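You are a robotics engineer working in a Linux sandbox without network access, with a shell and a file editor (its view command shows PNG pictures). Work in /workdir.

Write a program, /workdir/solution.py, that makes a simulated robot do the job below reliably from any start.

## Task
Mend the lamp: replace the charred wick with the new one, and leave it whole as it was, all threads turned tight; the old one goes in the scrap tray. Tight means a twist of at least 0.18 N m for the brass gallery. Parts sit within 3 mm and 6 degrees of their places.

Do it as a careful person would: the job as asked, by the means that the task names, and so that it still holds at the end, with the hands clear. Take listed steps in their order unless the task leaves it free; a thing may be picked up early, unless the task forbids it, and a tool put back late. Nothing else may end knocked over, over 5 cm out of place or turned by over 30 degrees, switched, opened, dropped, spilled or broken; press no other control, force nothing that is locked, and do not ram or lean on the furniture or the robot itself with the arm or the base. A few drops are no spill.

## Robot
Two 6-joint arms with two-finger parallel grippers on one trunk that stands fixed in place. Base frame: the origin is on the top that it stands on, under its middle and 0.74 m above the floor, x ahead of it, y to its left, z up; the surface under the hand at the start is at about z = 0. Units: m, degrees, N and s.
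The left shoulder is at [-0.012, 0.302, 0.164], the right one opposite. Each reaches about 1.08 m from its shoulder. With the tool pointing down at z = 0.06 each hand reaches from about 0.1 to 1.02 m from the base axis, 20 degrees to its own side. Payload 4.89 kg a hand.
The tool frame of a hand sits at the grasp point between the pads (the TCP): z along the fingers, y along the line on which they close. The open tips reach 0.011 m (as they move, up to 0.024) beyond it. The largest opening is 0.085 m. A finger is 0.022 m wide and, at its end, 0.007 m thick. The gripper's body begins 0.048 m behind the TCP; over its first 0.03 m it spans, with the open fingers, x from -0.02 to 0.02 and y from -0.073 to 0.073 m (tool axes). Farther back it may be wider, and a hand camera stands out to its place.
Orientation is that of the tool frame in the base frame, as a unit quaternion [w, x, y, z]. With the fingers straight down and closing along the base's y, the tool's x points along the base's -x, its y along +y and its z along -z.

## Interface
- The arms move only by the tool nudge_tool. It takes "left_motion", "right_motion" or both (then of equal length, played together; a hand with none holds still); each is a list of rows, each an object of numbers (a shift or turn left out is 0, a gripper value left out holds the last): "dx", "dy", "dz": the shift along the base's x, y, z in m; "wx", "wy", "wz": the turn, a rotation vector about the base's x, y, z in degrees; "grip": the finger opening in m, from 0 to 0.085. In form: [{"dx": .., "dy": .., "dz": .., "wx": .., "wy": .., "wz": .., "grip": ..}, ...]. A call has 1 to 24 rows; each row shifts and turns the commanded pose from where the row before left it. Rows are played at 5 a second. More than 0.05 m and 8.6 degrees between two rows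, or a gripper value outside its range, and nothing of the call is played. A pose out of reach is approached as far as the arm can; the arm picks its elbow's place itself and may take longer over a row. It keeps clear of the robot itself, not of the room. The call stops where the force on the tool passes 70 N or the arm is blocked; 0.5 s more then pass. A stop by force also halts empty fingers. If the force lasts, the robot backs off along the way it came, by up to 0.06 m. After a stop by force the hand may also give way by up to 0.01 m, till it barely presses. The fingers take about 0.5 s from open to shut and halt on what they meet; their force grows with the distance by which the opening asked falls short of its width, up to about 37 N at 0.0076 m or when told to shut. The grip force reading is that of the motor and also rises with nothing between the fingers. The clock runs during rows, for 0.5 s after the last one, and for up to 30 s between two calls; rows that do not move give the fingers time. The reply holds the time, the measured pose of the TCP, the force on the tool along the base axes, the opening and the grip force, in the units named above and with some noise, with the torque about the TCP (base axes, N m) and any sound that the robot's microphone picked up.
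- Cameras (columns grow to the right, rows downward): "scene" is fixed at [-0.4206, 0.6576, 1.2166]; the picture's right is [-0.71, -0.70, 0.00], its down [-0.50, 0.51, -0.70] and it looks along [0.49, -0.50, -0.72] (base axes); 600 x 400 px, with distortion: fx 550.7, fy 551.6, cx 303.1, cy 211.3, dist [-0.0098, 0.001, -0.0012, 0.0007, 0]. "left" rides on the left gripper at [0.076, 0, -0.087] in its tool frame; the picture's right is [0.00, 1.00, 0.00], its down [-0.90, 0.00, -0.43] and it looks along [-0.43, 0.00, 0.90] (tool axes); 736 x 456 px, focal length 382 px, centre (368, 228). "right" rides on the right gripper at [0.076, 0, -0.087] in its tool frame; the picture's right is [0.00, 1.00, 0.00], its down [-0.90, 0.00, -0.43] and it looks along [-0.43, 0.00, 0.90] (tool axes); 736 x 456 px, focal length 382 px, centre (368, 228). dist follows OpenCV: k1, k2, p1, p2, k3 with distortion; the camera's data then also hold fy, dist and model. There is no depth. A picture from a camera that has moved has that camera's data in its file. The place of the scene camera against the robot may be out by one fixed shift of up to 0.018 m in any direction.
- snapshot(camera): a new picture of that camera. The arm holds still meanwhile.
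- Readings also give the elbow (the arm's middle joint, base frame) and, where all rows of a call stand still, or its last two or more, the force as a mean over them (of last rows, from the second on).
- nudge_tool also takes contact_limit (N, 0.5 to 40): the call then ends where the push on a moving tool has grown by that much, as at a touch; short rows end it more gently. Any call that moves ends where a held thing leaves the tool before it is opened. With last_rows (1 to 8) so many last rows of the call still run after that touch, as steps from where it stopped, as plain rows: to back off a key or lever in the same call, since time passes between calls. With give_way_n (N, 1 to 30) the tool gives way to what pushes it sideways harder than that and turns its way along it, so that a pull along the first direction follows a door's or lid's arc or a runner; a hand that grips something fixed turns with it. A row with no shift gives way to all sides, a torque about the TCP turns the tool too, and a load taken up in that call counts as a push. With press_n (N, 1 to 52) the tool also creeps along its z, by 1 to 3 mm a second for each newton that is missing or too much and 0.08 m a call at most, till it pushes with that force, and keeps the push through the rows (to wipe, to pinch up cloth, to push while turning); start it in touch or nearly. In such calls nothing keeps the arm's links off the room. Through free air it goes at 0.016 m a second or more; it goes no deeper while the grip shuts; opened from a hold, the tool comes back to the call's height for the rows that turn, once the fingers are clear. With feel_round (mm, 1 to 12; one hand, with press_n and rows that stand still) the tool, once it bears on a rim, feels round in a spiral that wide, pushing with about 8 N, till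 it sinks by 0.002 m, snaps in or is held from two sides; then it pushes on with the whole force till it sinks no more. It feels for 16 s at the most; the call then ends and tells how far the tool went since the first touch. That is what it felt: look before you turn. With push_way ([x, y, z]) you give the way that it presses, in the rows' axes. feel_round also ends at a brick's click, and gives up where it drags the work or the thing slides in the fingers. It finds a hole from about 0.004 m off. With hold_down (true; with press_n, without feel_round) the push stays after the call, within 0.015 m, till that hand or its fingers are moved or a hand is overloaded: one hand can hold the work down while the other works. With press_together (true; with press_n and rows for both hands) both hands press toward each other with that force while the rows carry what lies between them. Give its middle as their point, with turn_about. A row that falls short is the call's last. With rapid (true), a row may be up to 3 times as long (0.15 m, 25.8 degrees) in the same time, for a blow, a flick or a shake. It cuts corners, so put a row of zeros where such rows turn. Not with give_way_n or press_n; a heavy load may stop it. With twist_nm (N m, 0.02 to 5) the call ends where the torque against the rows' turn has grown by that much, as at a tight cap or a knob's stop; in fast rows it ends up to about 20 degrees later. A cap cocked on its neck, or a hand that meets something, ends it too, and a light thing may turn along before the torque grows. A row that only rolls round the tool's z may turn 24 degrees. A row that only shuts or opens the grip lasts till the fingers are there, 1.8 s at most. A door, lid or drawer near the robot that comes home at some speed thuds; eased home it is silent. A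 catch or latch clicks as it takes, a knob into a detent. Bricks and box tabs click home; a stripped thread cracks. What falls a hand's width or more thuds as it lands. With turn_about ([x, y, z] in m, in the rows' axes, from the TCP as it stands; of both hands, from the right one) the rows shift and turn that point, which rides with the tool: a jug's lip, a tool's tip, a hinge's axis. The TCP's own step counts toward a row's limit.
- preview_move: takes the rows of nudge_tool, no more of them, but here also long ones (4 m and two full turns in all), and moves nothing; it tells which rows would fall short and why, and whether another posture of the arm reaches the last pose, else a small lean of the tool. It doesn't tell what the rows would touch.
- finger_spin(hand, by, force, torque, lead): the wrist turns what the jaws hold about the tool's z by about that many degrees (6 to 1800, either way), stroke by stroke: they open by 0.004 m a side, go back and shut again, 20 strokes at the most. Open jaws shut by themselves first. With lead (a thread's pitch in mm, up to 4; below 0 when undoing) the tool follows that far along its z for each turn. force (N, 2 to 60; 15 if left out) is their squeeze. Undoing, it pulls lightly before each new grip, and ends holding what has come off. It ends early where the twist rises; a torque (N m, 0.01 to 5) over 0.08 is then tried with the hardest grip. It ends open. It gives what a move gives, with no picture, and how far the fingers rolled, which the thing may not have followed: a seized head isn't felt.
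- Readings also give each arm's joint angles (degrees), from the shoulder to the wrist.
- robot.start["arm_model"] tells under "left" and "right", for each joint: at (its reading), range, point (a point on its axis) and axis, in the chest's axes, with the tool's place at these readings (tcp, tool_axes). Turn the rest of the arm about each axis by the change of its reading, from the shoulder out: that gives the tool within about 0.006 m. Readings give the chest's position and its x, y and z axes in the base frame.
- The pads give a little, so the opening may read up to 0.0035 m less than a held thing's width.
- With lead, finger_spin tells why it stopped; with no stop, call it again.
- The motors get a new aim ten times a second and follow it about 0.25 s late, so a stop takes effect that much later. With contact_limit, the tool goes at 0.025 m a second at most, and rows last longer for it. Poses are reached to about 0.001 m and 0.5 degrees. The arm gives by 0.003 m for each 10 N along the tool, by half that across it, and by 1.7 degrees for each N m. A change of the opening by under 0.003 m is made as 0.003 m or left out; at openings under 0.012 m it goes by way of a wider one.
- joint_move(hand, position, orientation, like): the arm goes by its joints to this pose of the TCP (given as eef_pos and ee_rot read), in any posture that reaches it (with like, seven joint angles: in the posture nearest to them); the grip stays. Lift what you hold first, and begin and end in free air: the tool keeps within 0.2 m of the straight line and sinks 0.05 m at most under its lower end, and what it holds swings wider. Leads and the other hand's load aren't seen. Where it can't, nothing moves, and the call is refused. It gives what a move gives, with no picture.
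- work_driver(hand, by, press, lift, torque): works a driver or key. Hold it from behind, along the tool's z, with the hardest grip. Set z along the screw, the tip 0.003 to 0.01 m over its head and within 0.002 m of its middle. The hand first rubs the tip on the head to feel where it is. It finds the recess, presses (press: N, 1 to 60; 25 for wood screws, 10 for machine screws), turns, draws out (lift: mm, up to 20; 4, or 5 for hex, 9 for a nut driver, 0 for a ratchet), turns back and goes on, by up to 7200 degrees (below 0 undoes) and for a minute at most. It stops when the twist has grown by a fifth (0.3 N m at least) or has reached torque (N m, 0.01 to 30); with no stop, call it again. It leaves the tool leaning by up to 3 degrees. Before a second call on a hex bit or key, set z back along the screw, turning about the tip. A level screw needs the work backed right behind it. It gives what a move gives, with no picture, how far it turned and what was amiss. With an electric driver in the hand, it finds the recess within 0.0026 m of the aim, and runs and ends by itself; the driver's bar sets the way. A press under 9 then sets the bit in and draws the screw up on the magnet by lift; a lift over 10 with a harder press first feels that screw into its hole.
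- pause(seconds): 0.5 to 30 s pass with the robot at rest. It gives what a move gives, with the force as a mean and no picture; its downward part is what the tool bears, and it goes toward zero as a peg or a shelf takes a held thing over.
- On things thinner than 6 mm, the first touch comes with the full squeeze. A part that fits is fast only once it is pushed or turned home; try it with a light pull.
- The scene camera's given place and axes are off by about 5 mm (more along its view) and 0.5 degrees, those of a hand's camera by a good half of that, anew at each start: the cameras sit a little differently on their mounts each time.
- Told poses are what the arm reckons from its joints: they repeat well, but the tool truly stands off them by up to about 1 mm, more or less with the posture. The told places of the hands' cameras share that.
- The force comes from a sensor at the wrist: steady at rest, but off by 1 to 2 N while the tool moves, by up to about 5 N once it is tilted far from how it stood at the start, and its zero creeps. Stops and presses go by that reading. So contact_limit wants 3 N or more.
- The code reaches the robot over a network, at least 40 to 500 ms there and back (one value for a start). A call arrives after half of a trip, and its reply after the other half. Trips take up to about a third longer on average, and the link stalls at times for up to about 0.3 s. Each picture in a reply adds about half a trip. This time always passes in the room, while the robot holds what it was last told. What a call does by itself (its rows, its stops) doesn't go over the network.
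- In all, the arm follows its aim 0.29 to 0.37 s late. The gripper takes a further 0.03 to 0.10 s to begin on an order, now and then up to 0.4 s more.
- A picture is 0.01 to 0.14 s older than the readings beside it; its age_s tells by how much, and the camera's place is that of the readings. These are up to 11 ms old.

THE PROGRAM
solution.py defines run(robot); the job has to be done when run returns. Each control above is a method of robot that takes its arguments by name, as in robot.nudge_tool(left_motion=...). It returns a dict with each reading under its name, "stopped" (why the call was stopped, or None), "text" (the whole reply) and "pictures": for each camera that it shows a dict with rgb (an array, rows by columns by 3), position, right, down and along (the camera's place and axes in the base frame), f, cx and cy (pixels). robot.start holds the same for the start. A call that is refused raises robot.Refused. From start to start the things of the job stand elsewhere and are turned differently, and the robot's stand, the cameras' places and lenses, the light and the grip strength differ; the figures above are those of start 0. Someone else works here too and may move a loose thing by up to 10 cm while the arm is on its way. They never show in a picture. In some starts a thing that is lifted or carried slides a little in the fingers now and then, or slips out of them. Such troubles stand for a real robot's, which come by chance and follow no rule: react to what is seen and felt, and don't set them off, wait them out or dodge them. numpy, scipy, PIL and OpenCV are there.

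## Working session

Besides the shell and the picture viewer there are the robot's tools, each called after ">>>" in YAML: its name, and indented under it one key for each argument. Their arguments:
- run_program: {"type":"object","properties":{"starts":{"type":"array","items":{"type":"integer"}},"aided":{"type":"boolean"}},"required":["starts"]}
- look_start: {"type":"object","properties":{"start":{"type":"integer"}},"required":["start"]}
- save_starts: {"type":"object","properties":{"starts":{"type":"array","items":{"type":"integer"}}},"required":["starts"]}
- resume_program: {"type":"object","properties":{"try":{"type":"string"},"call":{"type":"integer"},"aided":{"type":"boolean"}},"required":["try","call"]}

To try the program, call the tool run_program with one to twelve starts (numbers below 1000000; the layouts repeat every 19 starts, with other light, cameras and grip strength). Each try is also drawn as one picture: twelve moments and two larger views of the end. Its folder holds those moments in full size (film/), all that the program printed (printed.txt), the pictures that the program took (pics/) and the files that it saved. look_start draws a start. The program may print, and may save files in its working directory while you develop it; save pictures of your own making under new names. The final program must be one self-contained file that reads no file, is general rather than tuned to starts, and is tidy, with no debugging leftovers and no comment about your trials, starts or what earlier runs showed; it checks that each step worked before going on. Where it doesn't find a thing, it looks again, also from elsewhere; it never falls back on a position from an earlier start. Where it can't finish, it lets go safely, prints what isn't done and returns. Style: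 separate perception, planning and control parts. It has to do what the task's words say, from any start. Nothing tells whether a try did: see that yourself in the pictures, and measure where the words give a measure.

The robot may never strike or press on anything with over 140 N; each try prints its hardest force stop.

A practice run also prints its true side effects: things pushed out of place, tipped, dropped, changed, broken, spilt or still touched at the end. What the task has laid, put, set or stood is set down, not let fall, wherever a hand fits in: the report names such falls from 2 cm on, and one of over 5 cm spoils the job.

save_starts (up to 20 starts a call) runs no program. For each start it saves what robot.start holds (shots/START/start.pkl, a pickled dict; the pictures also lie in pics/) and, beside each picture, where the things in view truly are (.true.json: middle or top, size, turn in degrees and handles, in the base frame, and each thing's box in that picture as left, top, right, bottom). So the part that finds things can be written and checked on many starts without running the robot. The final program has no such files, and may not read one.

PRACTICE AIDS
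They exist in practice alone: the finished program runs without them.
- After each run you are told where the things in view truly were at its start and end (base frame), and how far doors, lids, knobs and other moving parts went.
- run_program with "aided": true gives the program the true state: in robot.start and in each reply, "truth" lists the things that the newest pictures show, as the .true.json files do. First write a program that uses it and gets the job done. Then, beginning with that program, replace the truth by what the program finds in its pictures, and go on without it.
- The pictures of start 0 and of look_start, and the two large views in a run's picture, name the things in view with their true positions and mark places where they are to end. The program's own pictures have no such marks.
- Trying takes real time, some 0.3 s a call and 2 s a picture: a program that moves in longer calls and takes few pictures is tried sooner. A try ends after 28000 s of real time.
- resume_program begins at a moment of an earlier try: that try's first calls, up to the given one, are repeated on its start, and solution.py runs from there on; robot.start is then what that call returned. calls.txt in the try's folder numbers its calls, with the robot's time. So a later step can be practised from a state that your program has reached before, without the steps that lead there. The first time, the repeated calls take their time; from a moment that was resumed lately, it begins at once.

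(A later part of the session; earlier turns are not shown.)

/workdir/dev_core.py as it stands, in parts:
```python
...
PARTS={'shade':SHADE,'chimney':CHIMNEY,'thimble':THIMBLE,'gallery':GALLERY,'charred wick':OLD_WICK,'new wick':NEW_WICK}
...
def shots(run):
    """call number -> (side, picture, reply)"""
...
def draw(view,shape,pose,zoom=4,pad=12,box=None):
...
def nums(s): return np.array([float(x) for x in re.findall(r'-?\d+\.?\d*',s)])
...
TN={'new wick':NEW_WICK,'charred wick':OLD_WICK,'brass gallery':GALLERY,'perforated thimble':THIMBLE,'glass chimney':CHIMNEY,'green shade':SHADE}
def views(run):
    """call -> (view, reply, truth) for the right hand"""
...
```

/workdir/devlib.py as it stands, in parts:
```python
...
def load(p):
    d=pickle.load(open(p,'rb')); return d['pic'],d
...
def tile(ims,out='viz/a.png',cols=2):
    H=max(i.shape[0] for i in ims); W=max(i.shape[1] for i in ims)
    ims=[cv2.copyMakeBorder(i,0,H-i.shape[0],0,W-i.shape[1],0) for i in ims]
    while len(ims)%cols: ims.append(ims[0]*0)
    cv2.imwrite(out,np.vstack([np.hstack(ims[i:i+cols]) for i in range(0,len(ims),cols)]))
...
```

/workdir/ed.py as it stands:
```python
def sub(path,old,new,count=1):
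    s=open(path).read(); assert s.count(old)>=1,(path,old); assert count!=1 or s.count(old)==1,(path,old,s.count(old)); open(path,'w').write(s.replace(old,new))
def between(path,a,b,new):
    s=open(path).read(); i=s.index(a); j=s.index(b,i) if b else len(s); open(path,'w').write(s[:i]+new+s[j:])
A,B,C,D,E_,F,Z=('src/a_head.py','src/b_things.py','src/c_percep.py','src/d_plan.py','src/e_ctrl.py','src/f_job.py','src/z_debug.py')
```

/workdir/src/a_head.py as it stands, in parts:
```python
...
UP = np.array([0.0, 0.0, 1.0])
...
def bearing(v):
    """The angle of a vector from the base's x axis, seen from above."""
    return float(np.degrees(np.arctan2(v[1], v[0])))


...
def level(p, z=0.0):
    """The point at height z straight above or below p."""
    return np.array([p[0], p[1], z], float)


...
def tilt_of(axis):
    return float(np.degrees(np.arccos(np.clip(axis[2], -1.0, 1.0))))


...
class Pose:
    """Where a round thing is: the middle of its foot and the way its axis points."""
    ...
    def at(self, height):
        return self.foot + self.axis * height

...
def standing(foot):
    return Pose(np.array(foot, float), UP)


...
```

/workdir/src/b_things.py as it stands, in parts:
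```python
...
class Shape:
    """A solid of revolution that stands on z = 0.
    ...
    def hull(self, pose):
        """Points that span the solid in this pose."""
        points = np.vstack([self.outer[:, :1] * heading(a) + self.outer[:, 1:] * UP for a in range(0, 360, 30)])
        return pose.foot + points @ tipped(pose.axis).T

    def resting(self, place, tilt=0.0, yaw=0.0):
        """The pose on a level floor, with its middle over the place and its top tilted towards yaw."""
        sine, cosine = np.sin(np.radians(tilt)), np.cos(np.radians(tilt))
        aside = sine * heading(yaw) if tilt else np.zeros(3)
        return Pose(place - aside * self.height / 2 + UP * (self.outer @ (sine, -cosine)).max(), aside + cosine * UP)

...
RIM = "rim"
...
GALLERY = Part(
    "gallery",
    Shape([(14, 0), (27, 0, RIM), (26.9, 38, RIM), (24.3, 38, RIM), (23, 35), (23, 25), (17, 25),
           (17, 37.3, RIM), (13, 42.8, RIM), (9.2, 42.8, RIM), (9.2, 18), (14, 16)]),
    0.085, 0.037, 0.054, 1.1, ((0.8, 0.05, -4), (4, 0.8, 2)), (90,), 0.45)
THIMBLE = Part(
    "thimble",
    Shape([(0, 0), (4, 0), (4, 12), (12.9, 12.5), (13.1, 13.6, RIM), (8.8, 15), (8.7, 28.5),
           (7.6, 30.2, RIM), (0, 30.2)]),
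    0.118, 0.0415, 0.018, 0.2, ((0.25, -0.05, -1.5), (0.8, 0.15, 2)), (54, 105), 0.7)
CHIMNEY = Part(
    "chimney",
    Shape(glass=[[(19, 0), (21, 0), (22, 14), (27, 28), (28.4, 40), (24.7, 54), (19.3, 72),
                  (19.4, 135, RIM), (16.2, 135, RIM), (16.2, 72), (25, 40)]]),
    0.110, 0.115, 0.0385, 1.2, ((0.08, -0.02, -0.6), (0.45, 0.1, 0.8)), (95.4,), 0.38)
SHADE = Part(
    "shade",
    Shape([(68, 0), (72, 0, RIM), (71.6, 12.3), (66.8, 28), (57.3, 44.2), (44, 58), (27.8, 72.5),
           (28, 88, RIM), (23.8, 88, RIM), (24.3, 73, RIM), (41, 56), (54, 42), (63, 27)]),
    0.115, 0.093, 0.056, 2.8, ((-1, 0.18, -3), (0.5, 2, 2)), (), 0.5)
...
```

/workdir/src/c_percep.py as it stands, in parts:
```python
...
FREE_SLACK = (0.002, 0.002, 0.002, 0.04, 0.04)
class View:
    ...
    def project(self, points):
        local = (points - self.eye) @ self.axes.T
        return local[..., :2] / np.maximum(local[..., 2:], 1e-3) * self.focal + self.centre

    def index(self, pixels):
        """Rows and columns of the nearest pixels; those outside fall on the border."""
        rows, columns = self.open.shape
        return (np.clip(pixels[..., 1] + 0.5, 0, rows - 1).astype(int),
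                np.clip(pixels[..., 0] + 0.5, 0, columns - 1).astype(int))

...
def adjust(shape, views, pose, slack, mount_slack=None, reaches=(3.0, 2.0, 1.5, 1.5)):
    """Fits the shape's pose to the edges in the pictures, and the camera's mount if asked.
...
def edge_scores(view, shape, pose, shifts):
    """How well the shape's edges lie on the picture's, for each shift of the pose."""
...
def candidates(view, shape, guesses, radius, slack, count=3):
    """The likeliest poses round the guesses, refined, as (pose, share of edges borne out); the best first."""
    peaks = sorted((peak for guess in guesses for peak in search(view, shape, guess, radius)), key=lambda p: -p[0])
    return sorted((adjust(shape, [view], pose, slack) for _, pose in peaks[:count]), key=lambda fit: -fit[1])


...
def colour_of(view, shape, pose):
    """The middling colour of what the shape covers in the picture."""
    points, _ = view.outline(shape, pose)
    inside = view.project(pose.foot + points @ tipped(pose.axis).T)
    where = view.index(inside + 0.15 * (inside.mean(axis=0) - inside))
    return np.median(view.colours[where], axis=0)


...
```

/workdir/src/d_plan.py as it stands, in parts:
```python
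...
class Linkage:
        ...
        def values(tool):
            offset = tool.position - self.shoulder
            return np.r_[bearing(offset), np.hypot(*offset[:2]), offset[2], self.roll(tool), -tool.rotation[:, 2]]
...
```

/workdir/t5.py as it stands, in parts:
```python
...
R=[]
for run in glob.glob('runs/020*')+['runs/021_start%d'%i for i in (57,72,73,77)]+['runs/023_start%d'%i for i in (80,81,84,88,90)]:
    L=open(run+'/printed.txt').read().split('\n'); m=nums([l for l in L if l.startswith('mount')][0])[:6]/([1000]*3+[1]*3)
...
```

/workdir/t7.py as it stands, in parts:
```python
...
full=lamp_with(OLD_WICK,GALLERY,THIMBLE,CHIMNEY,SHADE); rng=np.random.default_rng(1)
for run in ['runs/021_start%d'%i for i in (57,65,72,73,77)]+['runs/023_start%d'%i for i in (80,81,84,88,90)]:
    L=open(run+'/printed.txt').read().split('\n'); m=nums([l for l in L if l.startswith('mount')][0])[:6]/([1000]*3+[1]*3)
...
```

View /workdir/viz/a.png

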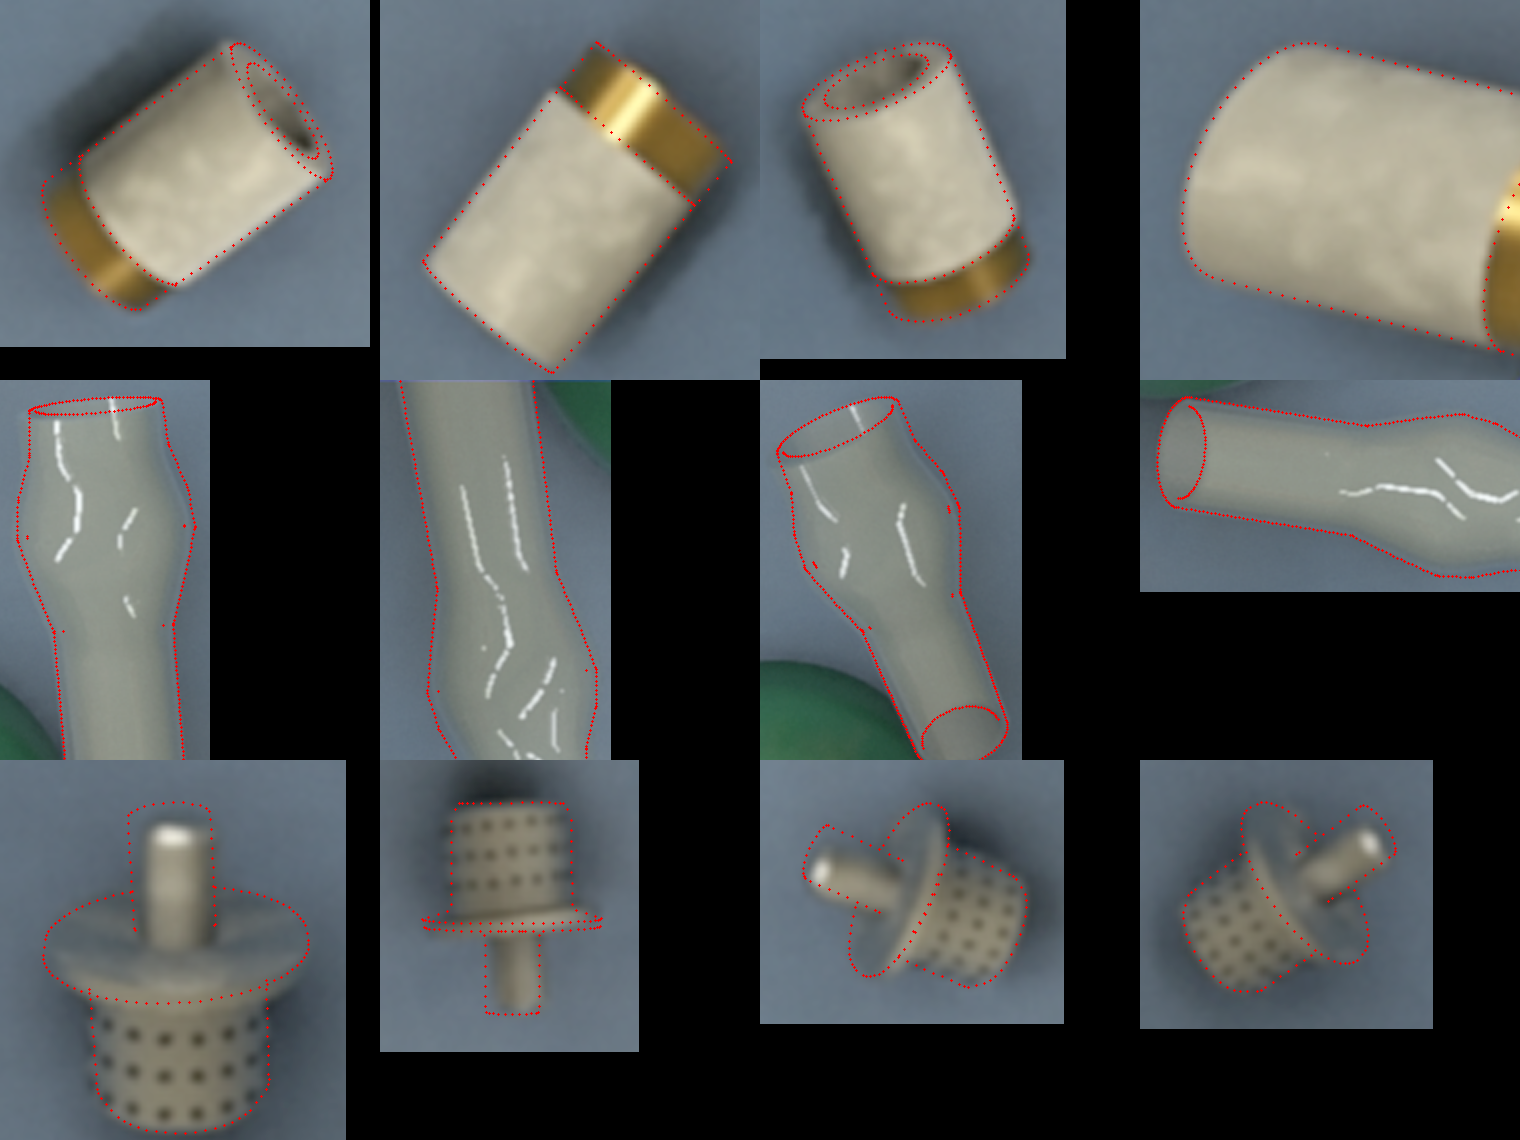

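```bash
cd /workdir; for r in 96 106; do echo == $r; grep -v '^   #' runs/024_start$r/printed.txt | cut -c1-150 | grep -E '^(>> (TOPPLE|park|take)|EVENT.*MOVE|TROUBLE|  found .* True|  top|  inplace .* False)' | uniq | head -42; done
```

```text
== 96
  found new wick True (array([265.9 , 148.38,   0.02]), array([0., 0., 1.]))
>> take new wick
>> TOPPLE new wick 207.92716802704805
EVENT #56 t=105 MOVE new wick [0.445, -0.045, 0.021] -> [0.438, -0.055, 0.012] tilt 90 yaw -67.0->-33.0 tcp [ 0.44 -0.06  0.04]
  inplace new wick False [452.1  -33.67   8.92] [-0.39 -0.63  0.67] [0.42, 0.16, 0.11]
  found new wick True (array([447.71, -40.59,  11.5 ]), array([-0.53, -0.85, -0.03]))
>> take shade
  top shade (array([-0.02,  0.02, -0.24]), '0.1')
>> park shade
>> take chimney
  top chimney (array([ 0.08, -0.21,  0.09]), '0.1')
>> TOPPLE chimney 254.37273473682993
EVENT #101 t=199 MOVE glass chimney [0.46, -0.18, 0.071] -> [0.396, -0.216, 0.027] tilt 96 yaw -138.0->-6.0 tcp [ 0.45 -0.2   0.11]
EVENT #102 t=201 MOVE glass chimney [0.396, -0.216, 0.027] -> [0.361, -0.215, 0.026] tilt 96 yaw -6.0->-20.0 tcp [ 0.45 -0.23  0.17]
  inplace chimney False [ 467.97 -151.5     0.  ] [0. 0. 1.] [0.17, 0.14, 0.12]
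  found chimney True (array([ 359.92, -146.39,   32.66]), array([ 0.02, -1.  , -0.07]))
>> take thimble
  top thimble (array([-0.01, -0.07,  0.03]), '0.2')
>> TOPPLE thimble 262.6055645773921
EVENT #124 t=249 MOVE perforated thimble [0.371, -0.57, 0.015] -> [0.365, -0.594, 0.012] tilt 106 yaw 51.0->-45.0 tcp [ 0.37 -0.58  0.04]
  inplace thimble False [ 370.73 -564.39    0.  ] [0. 0. 1.] [0.11, 0.11, 0.1]
TROUBLE the thimble is not to be found
>> take thimble
  found thimble True (array([ 57.49, 715.26,  16.07]), array([-0.84, -0.48, -0.26]))
TROUBLE the hand cannot get there
>> take thimble
TROUBLE the hand cannot get there
>> take thimble
TROUBLE the hand cannot get there
>> take thimble
TROUBLE the hand cannot get there
TROUBLE the right hand did not get where it was sent
TROUBLE there were too many setbacks with the thimble
TROUBLE the right hand did not get where it was sent
== 106
  found new wick True (array([242.24, 171.75,  -0.02]), array([0., 0., 1.]))
>> take new wick
>> TOPPLE new wick 138.86102216848514
EVENT #54 t=109 MOVE new wick [0.369, -0.255, 0.021] -> [0.358, -0.249, 0.012] tilt 90 yaw 42.0->53.0 tcp [ 0.36 -0.24  0.04]
  inplace new wick False [ 380.07 -263.8     8.92] [-0.56  0.49  0.67] [0.2, 0.14, 0.13]
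  found new wick True (array([-232.37,   44.68,   12.35]), array([0.49, 0.87, 0.01]))
>> take shade
  top shade (array([ 0.04, -0.03,  0.25]), '0.0')
>> park shade
>> take chimney
  top chimney (array([ 0.2 , -0.23,  0.26]), '0.1')
>> TOPPLE chimney 207.75940233770535
EVENT #115 t=266 MOVE glass chimney [0.205, 0.24, 0.071] -> [0.13, 0.192, 0.027] tilt 96 yaw 176.0->112.0 tcp [0.19 0.23 0.11]
  inplace chimney False [231.18 253.78   0.  ] [0. 0. 1.] [0.17, 0.16, 0.16]
  found chimney True (array([189.49, 227.71,  32.32]), array([-0.86, -0.51, -0.07]))
>> take thimble
  top thimble (array([ 0.01,  0.09, -0.02]), '0.2')
>> TOPPLE thimble 185.92717636661604
EVENT #140 t=320 MOVE perforated thimble [0.444, -0.464, 0.015] -> [0.42, -0.465, 0.012] tilt 106 yaw 155.0->61.0 tcp [ 0.44 -0.46  0.04]
  inplace thimble False [ 450.63 -464.42    0.  ] [0. 0. 1.] [0.23, 0.22, 0.18]
  found thimble True (array([ 56.44, 717.4 ,  16.14]), array([-0.84, -0.48, -0.26]))
>> take gallery
  top gallery (array([-0.  ,  0.06, -0.28]), '0.1')
>> park gallery
>> take charred wick
  top charred wick (array([ 0.26, -0.06,  0.04]), '0.2')
EVENT #238 t=560 MOVE charred wick [0.091, -0.21, 0.024] -> [0.09, -0.214, 0.022] tilt 0 yaw -74.0->-76.0 tcp [ 0.09 -0.21  0.05]
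>> take new wick
  inplace new wick False [-232.37   44.68   12.35] [0.49 0.87 0.01] [0.15, 0.13, 0.09]
  found new wick True (array([-134.88,  261.43,   12.02]), array([ 1.  ,  0.  , -0.04]))
  inplace new wick False [-134.88  261.43   12.02] [ 1.    0.   -0.04] [0.21, 0.19, 0.19]
  found new wick True (array([-50.1 , 514.67,  11.71]), array([0.88, 0.48, 0.  ]))
TROUBLE the hand cannot get there
>> take new wick
TROUBLE the hand cannot get there
>> take new wick
TROUBLE the hand cannot get there
>> take new wick
TROUBLE the hand cannot get there
>> take new wick
TROUBLE the hand cannot get there
>> take new wick
```

```bash
cd /workdir; cat > t8.py <<'E'
from dev_core import *
# true poses of lying things, per run, from the best of many fits; saved for tests
G={}
for run in ['runs/024_start%d'%i for i in (93,96,106)]:
    V=views(run)
    for k,(mk,r,T) in V.items():
        for name,t in T.items():
            if name in TN and t['tilt']>40 and t['centre'][2]<0.035:
                cam=shots.__globals__  # unused
                G.setdefault((run,name,tuple(t['centre']),t['yaw']),[]).append(k)
out=[]
for (run,name,c,yaw),ks in G.items():
    if len(ks)<2: continue
    V=views(run); sh=TN[name].shape; vs=[(k,V[k][0]()) for k in ks[:14]]
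    vs=[(k,v) for k,v in vs if v.open[v.index(v.project(sh.hull(sh.resting(level(c),90,0))))].mean()>0.9 and np.linalg.norm(v.eye-c)<0.5]
    if not vs: continue
    best=max((adjust(sh,[v for _,v in vs[:4]],sh.resting(level(c),max(TN[name].fallen),y),FREE_SLACK,reaches=(5,3,2,1.5)) for y in range(0,360,10)),key=lambda f:f[1])
    print(run,name,c,yaw,[k for k,_ in vs],best[0].at(sh.height/2)*1000,round(tilt_of(best[0].axis),1),round(bearing(best[0].axis)),'%.2f'%best[1])
    out.append((run,name,[k for k,_ in vs],best[0].foot,best[0].axis))
pickle.dump(out,open('viz/lying.pkl','wb'))
E
python t8.py
```

```text
runs/024_start93 new wick (0.402, -0.058, 0.012) -7.0 [59, 61, 65, 70, 74, 78, 95, 100, 128] [401.54 -58.8   12.16] 89.9 -97 0.83
runs/024_start93 glass chimney (0.343, -0.15, 0.027) 49.0 [123, 128, 133, 137] [ 342.44 -149.71   26.32] 96.4 -37 0.64
runs/024_start93 perforated thimble (0.378, 0.047, 0.012) 73.0 [197, 199, 204, 209, 213, 217, 229, 268] [376.98  46.78  12.11] 106.9 9 0.49
runs/024_start93 perforated thimble (0.396, 0.055, 0.012) 57.0 [289] [395.35  55.08  11.74] 105.3 -31 0.38
runs/024_start96 new wick (0.438, -0.055, 0.012) -33.0 [58, 60, 98, 103, 105] [438.29 -55.76  11.39] 89.6 -123 0.81
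runs/024_start96 glass chimney (0.361, -0.215, 0.026) -20.0 [160] [ 360.16 -215.32   26.36] 95.5 -90 0.68
runs/024_start96 perforated thimble (0.365, -0.594, 0.012) -45.0 [126, 128, 132, 136, 140, 168] [ 364.68 -593.92   11.37] 102.9 -99 0.57
runs/024_start106 new wick (0.358, -0.249, 0.012) 53.0 [56, 58, 63, 68, 72, 92, 97] [ 358.19 -248.92   11.85] 89.4 143 0.87
runs/024_start106 glass chimney (0.13, 0.192, 0.027) 112.0 [165, 169] [130.3  192.35  26.28] 95.5 -150 0.53
runs/024_start106 perforated thimble (0.42, -0.465, 0.012) 61.0 [142, 144, 149, 153, 157] [ 421.47 -464.63   10.74] 105.2 -180 0.42
```

```bash
cd /workdir; python - <<'E'
from dev_core import *
ims=[]
sh=Shape([(0,0),(2.6,0),(3.5,1.2),(3.5,12.3),(12.9,12.6),(13.1,13.6,RIM),(8.8,15),(8.7,28.5),(7.6,30.2,RIM),(0,30.2)])
for run,name,ks,foot,axis in pickle.load(open('viz/lying.pkl','rb')):
    if 'thimble' not in name or len(ks)<2: continue
    V=views(run)
    for k in ks[1:5]:
        v=V[k][0](); p,q=adjust(sh,[v],Pose(foot,axis),FREE_SLACK); q0=adjust(THIMBLE.shape,[v],Pose(foot,axis),FREE_SLACK)[1]
        d=np.linalg.norm(v.eye-foot); print(k,'%.2f %.2f'%(q0,q),round(tilt_of(p.axis)),round(bearing(p.axis)),colour_of(v,sh,p))
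        im=draw(v,sh,p,int(round(d*24)),5); ims.append(im[:400,:400])
tile(ims,'viz/a.png',4)
E
```

```text
199 0.59 0.55 107 9 [ 0.32  0.02 -0.25]
204 0.41 0.47 107 9 [ 0.4   0.03 -0.23]
209 0.53 0.49 107 8 [ 0.36  0.02 -0.13]
213 0.46 0.51 107 9 [ 0.31  0.02 -0.37]
128 0.61 0.61 103 -99 [ 0.32  0.03 -0.29]
132 0.49 0.56 102 -99 [ 0.26  0.03 -0.17]
136 0.55 0.49 103 -99 [ 0.29  0.02 -0.29]
140 0.57 0.52 103 -100 [0.35 0.03 0.02]
144 0.40 0.42 105 -180 [ 0.35  0.03 -0.42]
149 0.58 0.59 105 -180 [ 0.17  0.02 -0.48]
153 0.48 0.59 105 -180 [ 0.24  0.02 -0.39]
157 0.47 0.40 105 -180 [ 0.28  0.02 -0.32]
```

View /workdir/viz/a.png

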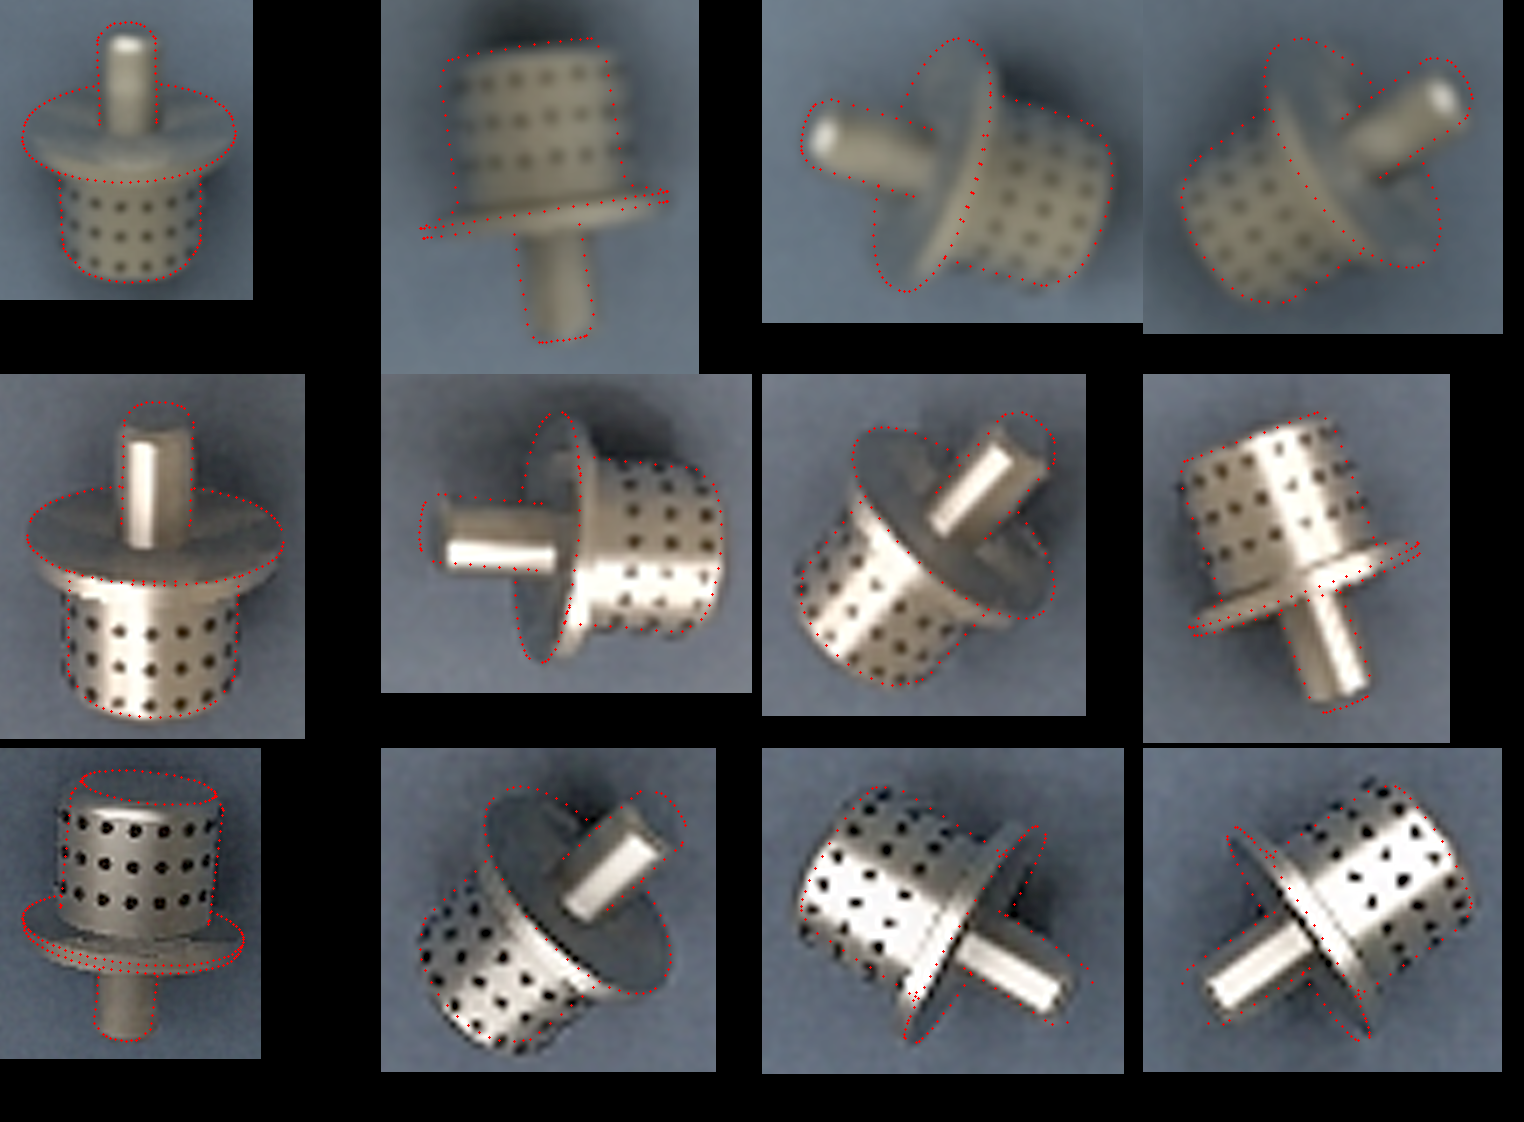

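```bash
cd /workdir; cat > t9.py <<'E'
from dev_core import *
import dataclasses
shapes={'021':Shape([(0,0),(4,0),(4,12),(12.7,12),(13,13.6,RIM),(9,15),(9,28.5),(7.7,30.2,RIM),(0,30.2)]),
'024':THIMBLE.shape,
'c':Shape([(0,0),(4,0,RIM),(4,12),(12.9,12.2,RIM),(13.05,13.6,RIM),(8.9,15),(8.8,28.5),(7.6,30.2,RIM),(0,30.2)]),
'd':Shape([(0,0),(4,0,RIM),(4,12),(12.9,12.2),(13.05,13.6,RIM),(8.9,15),(8.8,28.5),(7.6,30.2,RIM),(0,30.2)])}
def share(v,sh,lamp):
    seat=standing(level(lamp,.118)); rises=np.arange(0,0.0141,0.0005)[:,None]*UP
    risen=standing(seat.foot+rises[edge_scores(v,sh,seat,rises).argmax()])
    a=adjust(sh,[v],risen,(0.0007,0.0007,0.001,0.02,0.02)); b=candidates(v,sh,[standing(seat.foot+0.004*UP)],0.012,FREE_SLACK)[0]
    p,q=b if b[1]>a[1]+.15 else a
    return q,(p.foot[2]-.118)*1000,colour_of(v,sh,p)[0]
R={}
for run in glob.glob('runs/020*')+['runs/021_start%d'%i for i in (57,62,67,69,72,73,77)]+['runs/023_start%d'%i for i in (80,81,84,88,90)]+glob.glob('runs/024*'):
    L=open(run+'/printed.txt').read().split('\n'); V=views(run); n=0
    for i,l in enumerate(L):
        m=re.match(r'   #(\d+)',l)
        if m: n=int(m[1])
        if l.startswith('  lamp True'): lamp=nums(l)[:3]/1000
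        if l.startswith('  top thimble') or l.startswith('  top gallery'):
            k=min(j for j in V if j>n); v=V[k][0]()
            R.setdefault(l[6:13],[]).append([share(v,sh,lamp) for sh in shapes.values()])
np.set_printoptions(linewidth=250)
for key,a in R.items():
    a=np.array(a)
    for j,n in enumerate(shapes): print(key,n,np.sort(a[:,j,0])[[0,1,2,3,len(a)//2,-3,-2,-1]],'z',np.percentile(a[:,j,1],[0,50,100]),'warm',np.percentile(a[:,j,2],[0,50,100]))
E
python t9.py
```

```text
thimble 021 [0.67 0.72 0.73 0.75 0.81 0.85 0.85 0.88] z [-0.13  0.11  0.26] warm [0.42 0.44 0.47]
thimble 024 [0.65 0.69 0.7  0.7  0.78 0.86 0.87 0.88] z [-0.17  0.18  1.04] warm [0.42 0.44 0.47]
thimble c [0.71 0.71 0.73 0.73 0.82 0.87 0.88 0.88] z [-0.07  0.17  0.99] warm [0.42 0.44 0.47]
thimble d [0.71 0.71 0.73 0.73 0.82 0.87 0.88 0.88] z [-0.07  0.17  0.99] warm [0.42 0.44 0.47]
gallery 021 [0.51 0.54 0.54 0.56 0.61 0.65 0.65 0.66] z [1.79 3.57 4.36] warm [1.39 1.51 1.58]
gallery 024 [0.51 0.51 0.59 0.6  0.63 0.68 0.69 0.7 ] z [2.27 4.16 5.05] warm [1.39 1.51 1.62]
gallery c [0.48 0.52 0.54 0.57 0.62 0.66 0.67 0.68] z [2.   4.16 4.92] warm [1.39 1.52 1.64]
gallery d [0.48 0.52 0.54 0.57 0.62 0.66 0.67 0.68] z [2.   4.16 4.92] warm [1.39 1.52 1.64]
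```

```bash
cd /workdir; python - <<'E'
from ed import *
between(B,'    Shape([(0, 0), (4, 0)','    0.118, 0.0415','''    Shape([(0, 0), (4, 0, RIM), (4, 12), (12.9, 12.2, RIM), (13, 13.6, RIM), (8.9, 15), (8.8, 28.5),
           (7.6, 30.2, RIM), (0, 30.2)]),
''')
E
cat > t9.py <<'E'
from dev_core import *
def share(v,part,lamp):
    sh=part.shape; seat=standing(level(lamp,part.seat)); rises=np.arange(0,0.0141,0.0005)[:,None]*UP
    risen=standing(seat.foot+rises[edge_scores(v,sh,seat,rises).argmax()])
    a=adjust(sh,[v],risen,(0.0007,0.0007,0.001,0.02,0.02)); b=candidates(v,sh,[standing(seat.foot+0.004*UP)],0.012,FREE_SLACK)[0]
    p,q=b if b[1]>a[1]+.15 else a
    return np.r_[q,colour_of(v,sh,p)]
R={}; above={'chimney':SHADE,'thimble':CHIMNEY,'gallery':THIMBLE,'new wick':GALLERY,'charred wick':GALLERY}
for run in glob.glob('runs/020*')+['runs/021_start%d'%i for i in (57,62,67,69,72,73,77)]+['runs/023_start%d'%i for i in (80,81,84,88,90)]+glob.glob('runs/024*'):
    L=open(run+'/printed.txt').read().split('\n'); V=views(run); n=0
    for i,l in enumerate(L):
        m=re.match(r'   #(\d+)',l)
        if m: n=int(m[1])
        if l.startswith('  lamp True'): lamp=nums(l)[:3]/1000
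        m=re.match(r'  top ([a-z ]+) (\(|None)',l)
        if m:
            k=min(j for j in V if j>n); v=V[k][0]()
            R.setdefault(m[1]+' there',[]).append(share(v,PARTS[m[1]],lamp))
            if m[1] in above: R.setdefault(above[m[1]].name+' gone',[]).append(share(v,above[m[1]],lamp))
        if l.startswith('>> scrap'): pass
for key,a in sorted(R.items()):
    a=np.array(a); print(key.ljust(20),len(a),'share',np.percentile(a[:,0],[0,10,50,100]),'warm',np.percentile(a[:,1],[0,50,100]),'green',np.percentile(a[:,2],[0,50,100]))
E
python t9.py
```

```text
charred wick there   15 share [0.54 0.55 0.64 0.74] warm [0.52 0.56 0.58] green [0.01 0.02 0.03]
chimney gone         34 share [0.1  0.11 0.16 0.21] warm [0.   0.09 0.52] green [0.   0.01 0.03]
chimney there        26 share [0.58 0.59 0.62 0.66] warm [0.33 0.41 0.5 ] green [0.05 0.06 0.06]
gallery gone         26 share [0.13 0.14 0.17 0.34] warm [0.51 0.59 0.63] green [0.05 0.05 0.06]
gallery there        27 share [0.83 0.85 0.86 0.91] warm [1.46 1.6  1.65] green [0.24 0.27 0.3 ]
new wick there       11 share [0.64 0.67 0.71 0.79] warm [0.56 0.57 0.59] green [0.05 0.05 0.06]
shade gone           26 share [0.29 0.31 0.36 0.44] warm [0.35 0.37 0.45] green [0.03 0.03 0.04]
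shade there          26 share [0.67 0.69 0.72 0.78] warm [0.13 0.16 0.19] green [0.24 0.27 0.32]
thimble gone         27 share [0.49 0.55 0.59 0.66] warm [1.39 1.53 1.64] green [0.24 0.27 0.28]
thimble there        34 share [0.71 0.73 0.81 0.88] warm [0.42 0.44 0.47] green [0.02 0.03 0.03]
```

```bash
cd /workdir; ls; wc -l src/*; cat mk.sh; cat src/a_head.py src/b_things.py
```

```text
bias.py
dev_aim.py
dev_ba.py
dev_col.py
dev_core.py
dev_dims.py
dev_eval.py
dev_map.py
devlib.py
ed.py
endstate.py
ex1.py
ex10.py
ex11.py
ex12.py
ex13.py
ex2.py
ex3.py
ex4.py
ex5.py
ex6.py
ex7.py
ex8.py
ex9.py
exlib.py
ins.py
mk.sh
pics
runs
shapefit.py
shots
solution.py
src
src_bak_019
src_bak_021
start0
t1.py
t2.py
t3.py
t4.py
t5.py
t6.py
t7.py
t8.py
t9.py
topple.py
viz
  116 src/a_head.py
  142 src/b_things.py
  328 src/c_percep.py
  317 src/d_plan.py
  191 src/e_ctrl.py
  447 src/f_job.py
   82 src/z_debug.py
 1623 total
#!/bin/bash
cd /workdir
if [ "$1" = final ]; then cat src/[a-f]_*.py > solution.py; else cat src/[a-f]_*.py src/z_debug.py > solution.py; fi
python -c "import solution"
"""Mend the oil lamp: take it apart, change the wick and build it up again.

The file has four parts: what the things look like, perception, planning and
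control, followed by the job that ties them together. Lengths are in metres,
angles in degrees, and places in the robot's base frame.
"""
import copy
from dataclasses import dataclass
from functools import lru_cache
from itertools import product

import cv2
import numpy as np
from scipy.spatial.transform import Rotation

UP = np.array([0.0, 0.0, 1.0])


class Trouble(Exception):
    """A step did not work."""


class Blocked(Trouble):
    """There is no way for the hand to do what is wanted."""


def unit(v):
    return v / np.linalg.norm(v, axis=-1, keepdims=True)


def heading(degrees):
    """The level unit vector at this angle from the base's x axis."""
    a = np.radians(degrees)
    return np.array([np.cos(a), np.sin(a), 0.0])


def bearing(v):
    """The angle of a vector from the base's x axis, seen from above."""
    return float(np.degrees(np.arctan2(v[1], v[0])))


def wrap(degrees):
    return (degrees + 180.0) % 360.0 - 180.0


def turn(vector):
    """The rotation matrix of a rotation vector in degrees."""
    return Rotation.from_rotvec(vector, degrees=True).as_matrix()


def level(p, z=0.0):
    """The point at height z straight above or below p."""
    return np.array([p[0], p[1], z], float)


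def tipped(axis, start=UP):
    """The shortest rotation that takes the direction start to this axis."""
    hinge = np.cross(start, axis)
    sine = np.linalg.norm(hinge)
    if sine < 1e-9:
        return np.eye(3) if start @ axis > 0 else turn([180.0, 0.0, 0.0])
    return turn(hinge / sine * np.degrees(np.arctan2(sine, start @ axis)))


def tilt_of(axis):
    return float(np.degrees(np.arccos(np.clip(axis[2], -1.0, 1.0))))


@dataclass
class Pose:
    """Where a round thing is: the middle of its foot and the way its axis points."""
    foot: np.ndarray
    axis: np.ndarray

    def at(self, height):
        return self.foot + self.axis * height

    def moved(self, change):
        """Shifted by the first three values, and its axis tipped by the last two."""
        return Pose(self.foot + change[:3], unit(self.axis + tipped(self.axis)[:, :2] @ change[3:5]))


def standing(foot):
    return Pose(np.array(foot, float), UP)


@dataclass
class Tool:
    """A pose of a hand: its grasp point, and its axes as columns."""
    position: np.ndarray
    rotation: np.ndarray

    def shifted(self, shift):
        return Tool(self.position + shift, self.rotation)

    def backed(self, distance):
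        return self.shifted(-distance * self.rotation[:, 2])

    def following(self, old, new):
        """This pose carried along with a thing that has shifted and turned on the table."""
        spin = turn(UP * (bearing(new.axis) - bearing(old.axis)))
        return Tool(new.foot + spin @ (self.position - old.foot), spin @ self.rotation)

    def to_base(self, pose):
        return Pose(self.position + self.rotation @ pose.foot, self.rotation @ pose.axis)

    def to_tool(self, pose):
        return Pose((pose.foot - self.position) @ self.rotation, pose.axis @ self.rotation)


def facing(azimuth, lean=0.0):
    """Fingers down with the camera on the side of azimuth; the hand leans over to that side."""
    x = heading(azimuth)
    y = np.cross(-UP, x)
    return turn(-lean * y) @ np.c_[x, y, -UP]


# ---------------------------------------------------------------------------
# The things
# ---------------------------------------------------------------------------

class Shape:
    """A solid of revolution that stands on z = 0.

    An outline runs anticlockwise round a cut through the solid, as corners
    (radius, height) in millimetres. A corner with a third value is a rim that
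    shows as a line in pictures. Glass outlines hide nothing behind them.
    """
    CELL = 0.00025

    def __init__(self, *outlines, glass=()):
        self.outlines, self.glass = list(outlines), list(glass)
        loops = [np.array([c[:2] for c in o]) / 1000.0 for o in self.outlines + self.glass]
        self.corners = np.vstack(loops)
        self.sides = np.vstack([np.roll(o, -1, axis=0) - o for o in loops])
        self.sides_before = np.vstack([o - np.roll(o, 1, axis=0) for o in loops])
        self.rims = np.array([len(c) > 2 for o in self.outlines + self.glass for c in o])
        self.radius, self.height = self.corners.max(axis=0)
        self.outer = cv2.convexHull(self.corners.astype(np.float32))[:, 0]
        solid = np.zeros((int(self.height / self.CELL) + 4, int(self.radius / self.CELL) + 4), np.uint8)
        for loop in loops[:len(self.outlines)]:
            cv2.fillPoly(solid, [np.round(loop / self.CELL).astype(np.int32)], 1)
        self.solid = cv2.erode(solid, np.ones((3, 3), np.uint8)).astype(bool)

    def carrying(self, other, height):
        """This shape with another one standing on its axis at the given height."""
        def raised(outlines):
            return [[(c[0], c[1] + 1000.0 * height) + c[2:] for c in o] for o in outlines]
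        return Shape(*self.outlines, *raised(other.outlines), glass=self.glass + raised(other.glass))

    def edges(self, eye, spacing):
        """Points and directions of the rims and contours that show from the eye."""
        points, directions = [], []
        reach, facing = np.hypot(eye[0], eye[1]), np.arctan2(eye[1], eye[0])
        for (r, z), side, before, rim in zip(self.corners, self.sides, self.sides_before, self.rims):
            if r > 0:
                a = np.linspace(0, 2 * np.pi, int(np.clip(2 * np.pi * r / spacing, 24, 144)), endpoint=False)
                front = [s[1] * (reach * np.cos(a) - r) - s[0] * (eye[2] - z) > 0 for s in (side, before)]
                a = a[(front[0] | front[1]) if rim else (front[0] ^ front[1])] + facing
                points.append(np.c_[r * np.cos(a), r * np.sin(a), np.full(len(a), z)])
                directions.append(np.c_[-np.sin(a), np.cos(a), np.zeros(len(a))])
            count = int(np.linalg.norm(side) / spacing)
            if count and side[1] > 1e-6:
                cosine = (r + side[0] / side[1] * (eye[2] - z)) / max(reach, 1e-6)
                along = (np.arange(count)[:, None] + 0.5) / count * side + (r, z)
                for a in facing + np.arccos(cosine) * np.array([-1, 1]) if abs(cosine) < 1 else ():
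                    spin = np.array([[np.cos(a), np.sin(a), 0.0], UP])
                    points.append(along @ spin)
                    directions.append(np.tile(unit(side) @ spin, (count, 1)))
        points, directions = np.vstack(points), np.vstack(directions)
        shown = ~self.hides(points, eye)
        return points[shown], directions[shown]

    def hides(self, points, eye):
        """Whether the solid lies between each point and the eye."""
        steps = np.arange(0.001, np.hypot(2 * self.radius, self.height), 0.0012, dtype=np.float32)
        rays = unit(eye - points).astype(np.float32)
        way = points.astype(np.float32)[:, None] + rays[:, None] * steps[:, None]
        rows = np.clip(way[..., 2] / self.CELL + 0.5, -1, self.solid.shape[0] - 1)
        columns = np.minimum(np.hypot(way[..., 0], way[..., 1]) / self.CELL + 0.5, self.solid.shape[1] - 1)
        return self.solid[np.floor(rows).astype(int), columns.astype(int)].any(axis=1)

    def hull(self, pose):
        """Points that span the solid in this pose."""
        points = np.vstack([self.outer[:, :1] * heading(a) + self.outer[:, 1:] * UP for a in range(0, 360, 30)])
        return pose.foot + points @ tipped(pose.axis).T

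    def resting(self, place, tilt=0.0, yaw=0.0):
        """The pose on a level floor, with its middle over the place and its top tilted towards yaw."""
        sine, cosine = np.sin(np.radians(tilt)), np.cos(np.radians(tilt))
        aside = sine * heading(yaw) if tilt else np.zeros(3)
        return Pose(place - aside * self.height / 2 + UP * (self.outer @ (sine, -cosine)).max(), aside + cosine * UP)

    def distance(self, pose, points):
        """How far each point is from the solid's surface."""
        height = (points - pose.foot) @ pose.axis
        radius = np.linalg.norm(points - pose.foot - height[:, None] * pose.axis, axis=1)
        offset = np.c_[radius, height][:, None] - self.corners
        share = np.clip((offset * self.sides).sum(axis=2) / (self.sides ** 2).sum(axis=1), 0, 1)
        return np.linalg.norm(offset - share[..., None] * self.sides, axis=2).min(axis=1)


@dataclass(frozen=True, eq=False)
class Part:
    """A part of the lamp that comes off."""
    name: str
    shape: Shape
    seat: float     # height of its foot in the lamp
    hold: float     # height of the hand's grasp point over its foot
    width: float    # its width between the fingers
    weight: float   # in newtons
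    colours: tuple  # least and greatest warmth, greenness and lightness, against the table's
    fallen: tuple   # the tilts at which it lies when it has fallen over
    plain: float    # the share of its edges that show when it is on the lamp


RIM = "rim"
FONT = Shape(
    [(0, 0), (59.5, 0), (59.5, 4), (20, 22), (20, 30), (46, 38), (58, 52), (58, 64), (49.3, 77.7), (34, 85),
     (22, 88, RIM), (21.9, 96.8, RIM), (14.3, 96.8, RIM), (14.3, 85), (8, 85), (8, 128.5), (6.5, 130),
     (4.6, 128.3, RIM), (4.6, 100), (0, 100)],
    [(65, 111.8, RIM), (77.7, 111.8), (77.7, 122.5, RIM), (74.9, 122.7, RIM), (73, 119), (73, 115),
     (64.8, 114.8, RIM)])
SLEEVE = Shape([(8.4, 0), (12, 0, RIM), (12, 7.2, RIM), (12, 36, RIM), (8.4, 36, RIM)])

OLD_WICK = Part("charred wick", SLEEVE, 0.085, 0.042, 0.024, 0.1, ((0.25, -0.1, -4), (1.2, 0.2, 2)), (90,), 0.4)
NEW_WICK = Part("new wick", SLEEVE, 0.085, 0.042, 0.024, 0.1, ((0.3, -0.05, -1), (0.9, 0.15, 2)), (90,), 0.5)
GALLERY = Part(
    "gallery",
    Shape([(14, 0), (27, 0, RIM), (26.9, 38, RIM), (24.3, 38, RIM), (23, 35), (23, 25), (17, 25),
           (17, 37.3, RIM), (13, 42.8, RIM), (9.2, 42.8, RIM), (9.2, 18), (14, 16)]),
    0.085, 0.037, 0.054, 1.1, ((0.8, 0.05, -4), (4, 0.8, 2)), (90,), 0.45)
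THIMBLE = Part(
    "thimble",
    Shape([(0, 0), (4, 0, RIM), (4, 12), (12.9, 12.2, RIM), (13, 13.6, RIM), (8.9, 15), (8.8, 28.5),
           (7.6, 30.2, RIM), (0, 30.2)]),
    0.118, 0.0415, 0.018, 0.2, ((0.25, -0.05, -1.5), (0.8, 0.15, 2)), (54, 105), 0.7)
CHIMNEY = Part(
    "chimney",
    Shape(glass=[[(19, 0), (21, 0), (22, 14), (27, 28), (28.4, 40), (24.7, 54), (19.3, 72),
                  (19.4, 135, RIM), (16.2, 135, RIM), (16.2, 72), (25, 40)]]),
    0.110, 0.115, 0.0385, 1.2, ((0.08, -0.02, -0.6), (0.45, 0.1, 0.8)), (95.4,), 0.38)
SHADE = Part(
    "shade",
    Shape([(68, 0), (72, 0, RIM), (71.6, 12.3), (66.8, 28), (57.3, 44.2), (44, 58), (27.8, 72.5),
           (28, 88, RIM), (23.8, 88, RIM), (24.3, 73, RIM), (41, 56), (54, 42), (63, 27)]),
    0.115, 0.093, 0.056, 2.8, ((-1, 0.18, -3), (0.5, 2, 2)), (), 0.5)

PITCH, THREAD_TURN = 0.002, 1080.0  # the gallery's thread
THREAD_RISE = PITCH * THREAD_TURN / 360
TRAY_SIZE, TRAY_HEIGHT, TRAY_FLOOR = (0.13, 0.10), 0.025, 0.004
LEAFLET_SIZE, LEAFLET_TOP = (0.42, 0.193), (0.056, 0.265)  # the top edge lies behind the middle


@lru_cache(maxsize=None)
def lamp_with(*parts):
    """The shape of the font with these parts in their seats."""
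    return lamp_with(*parts[:-1]).carrying(parts[-1].shape, parts[-1].seat) if parts else FONT
```

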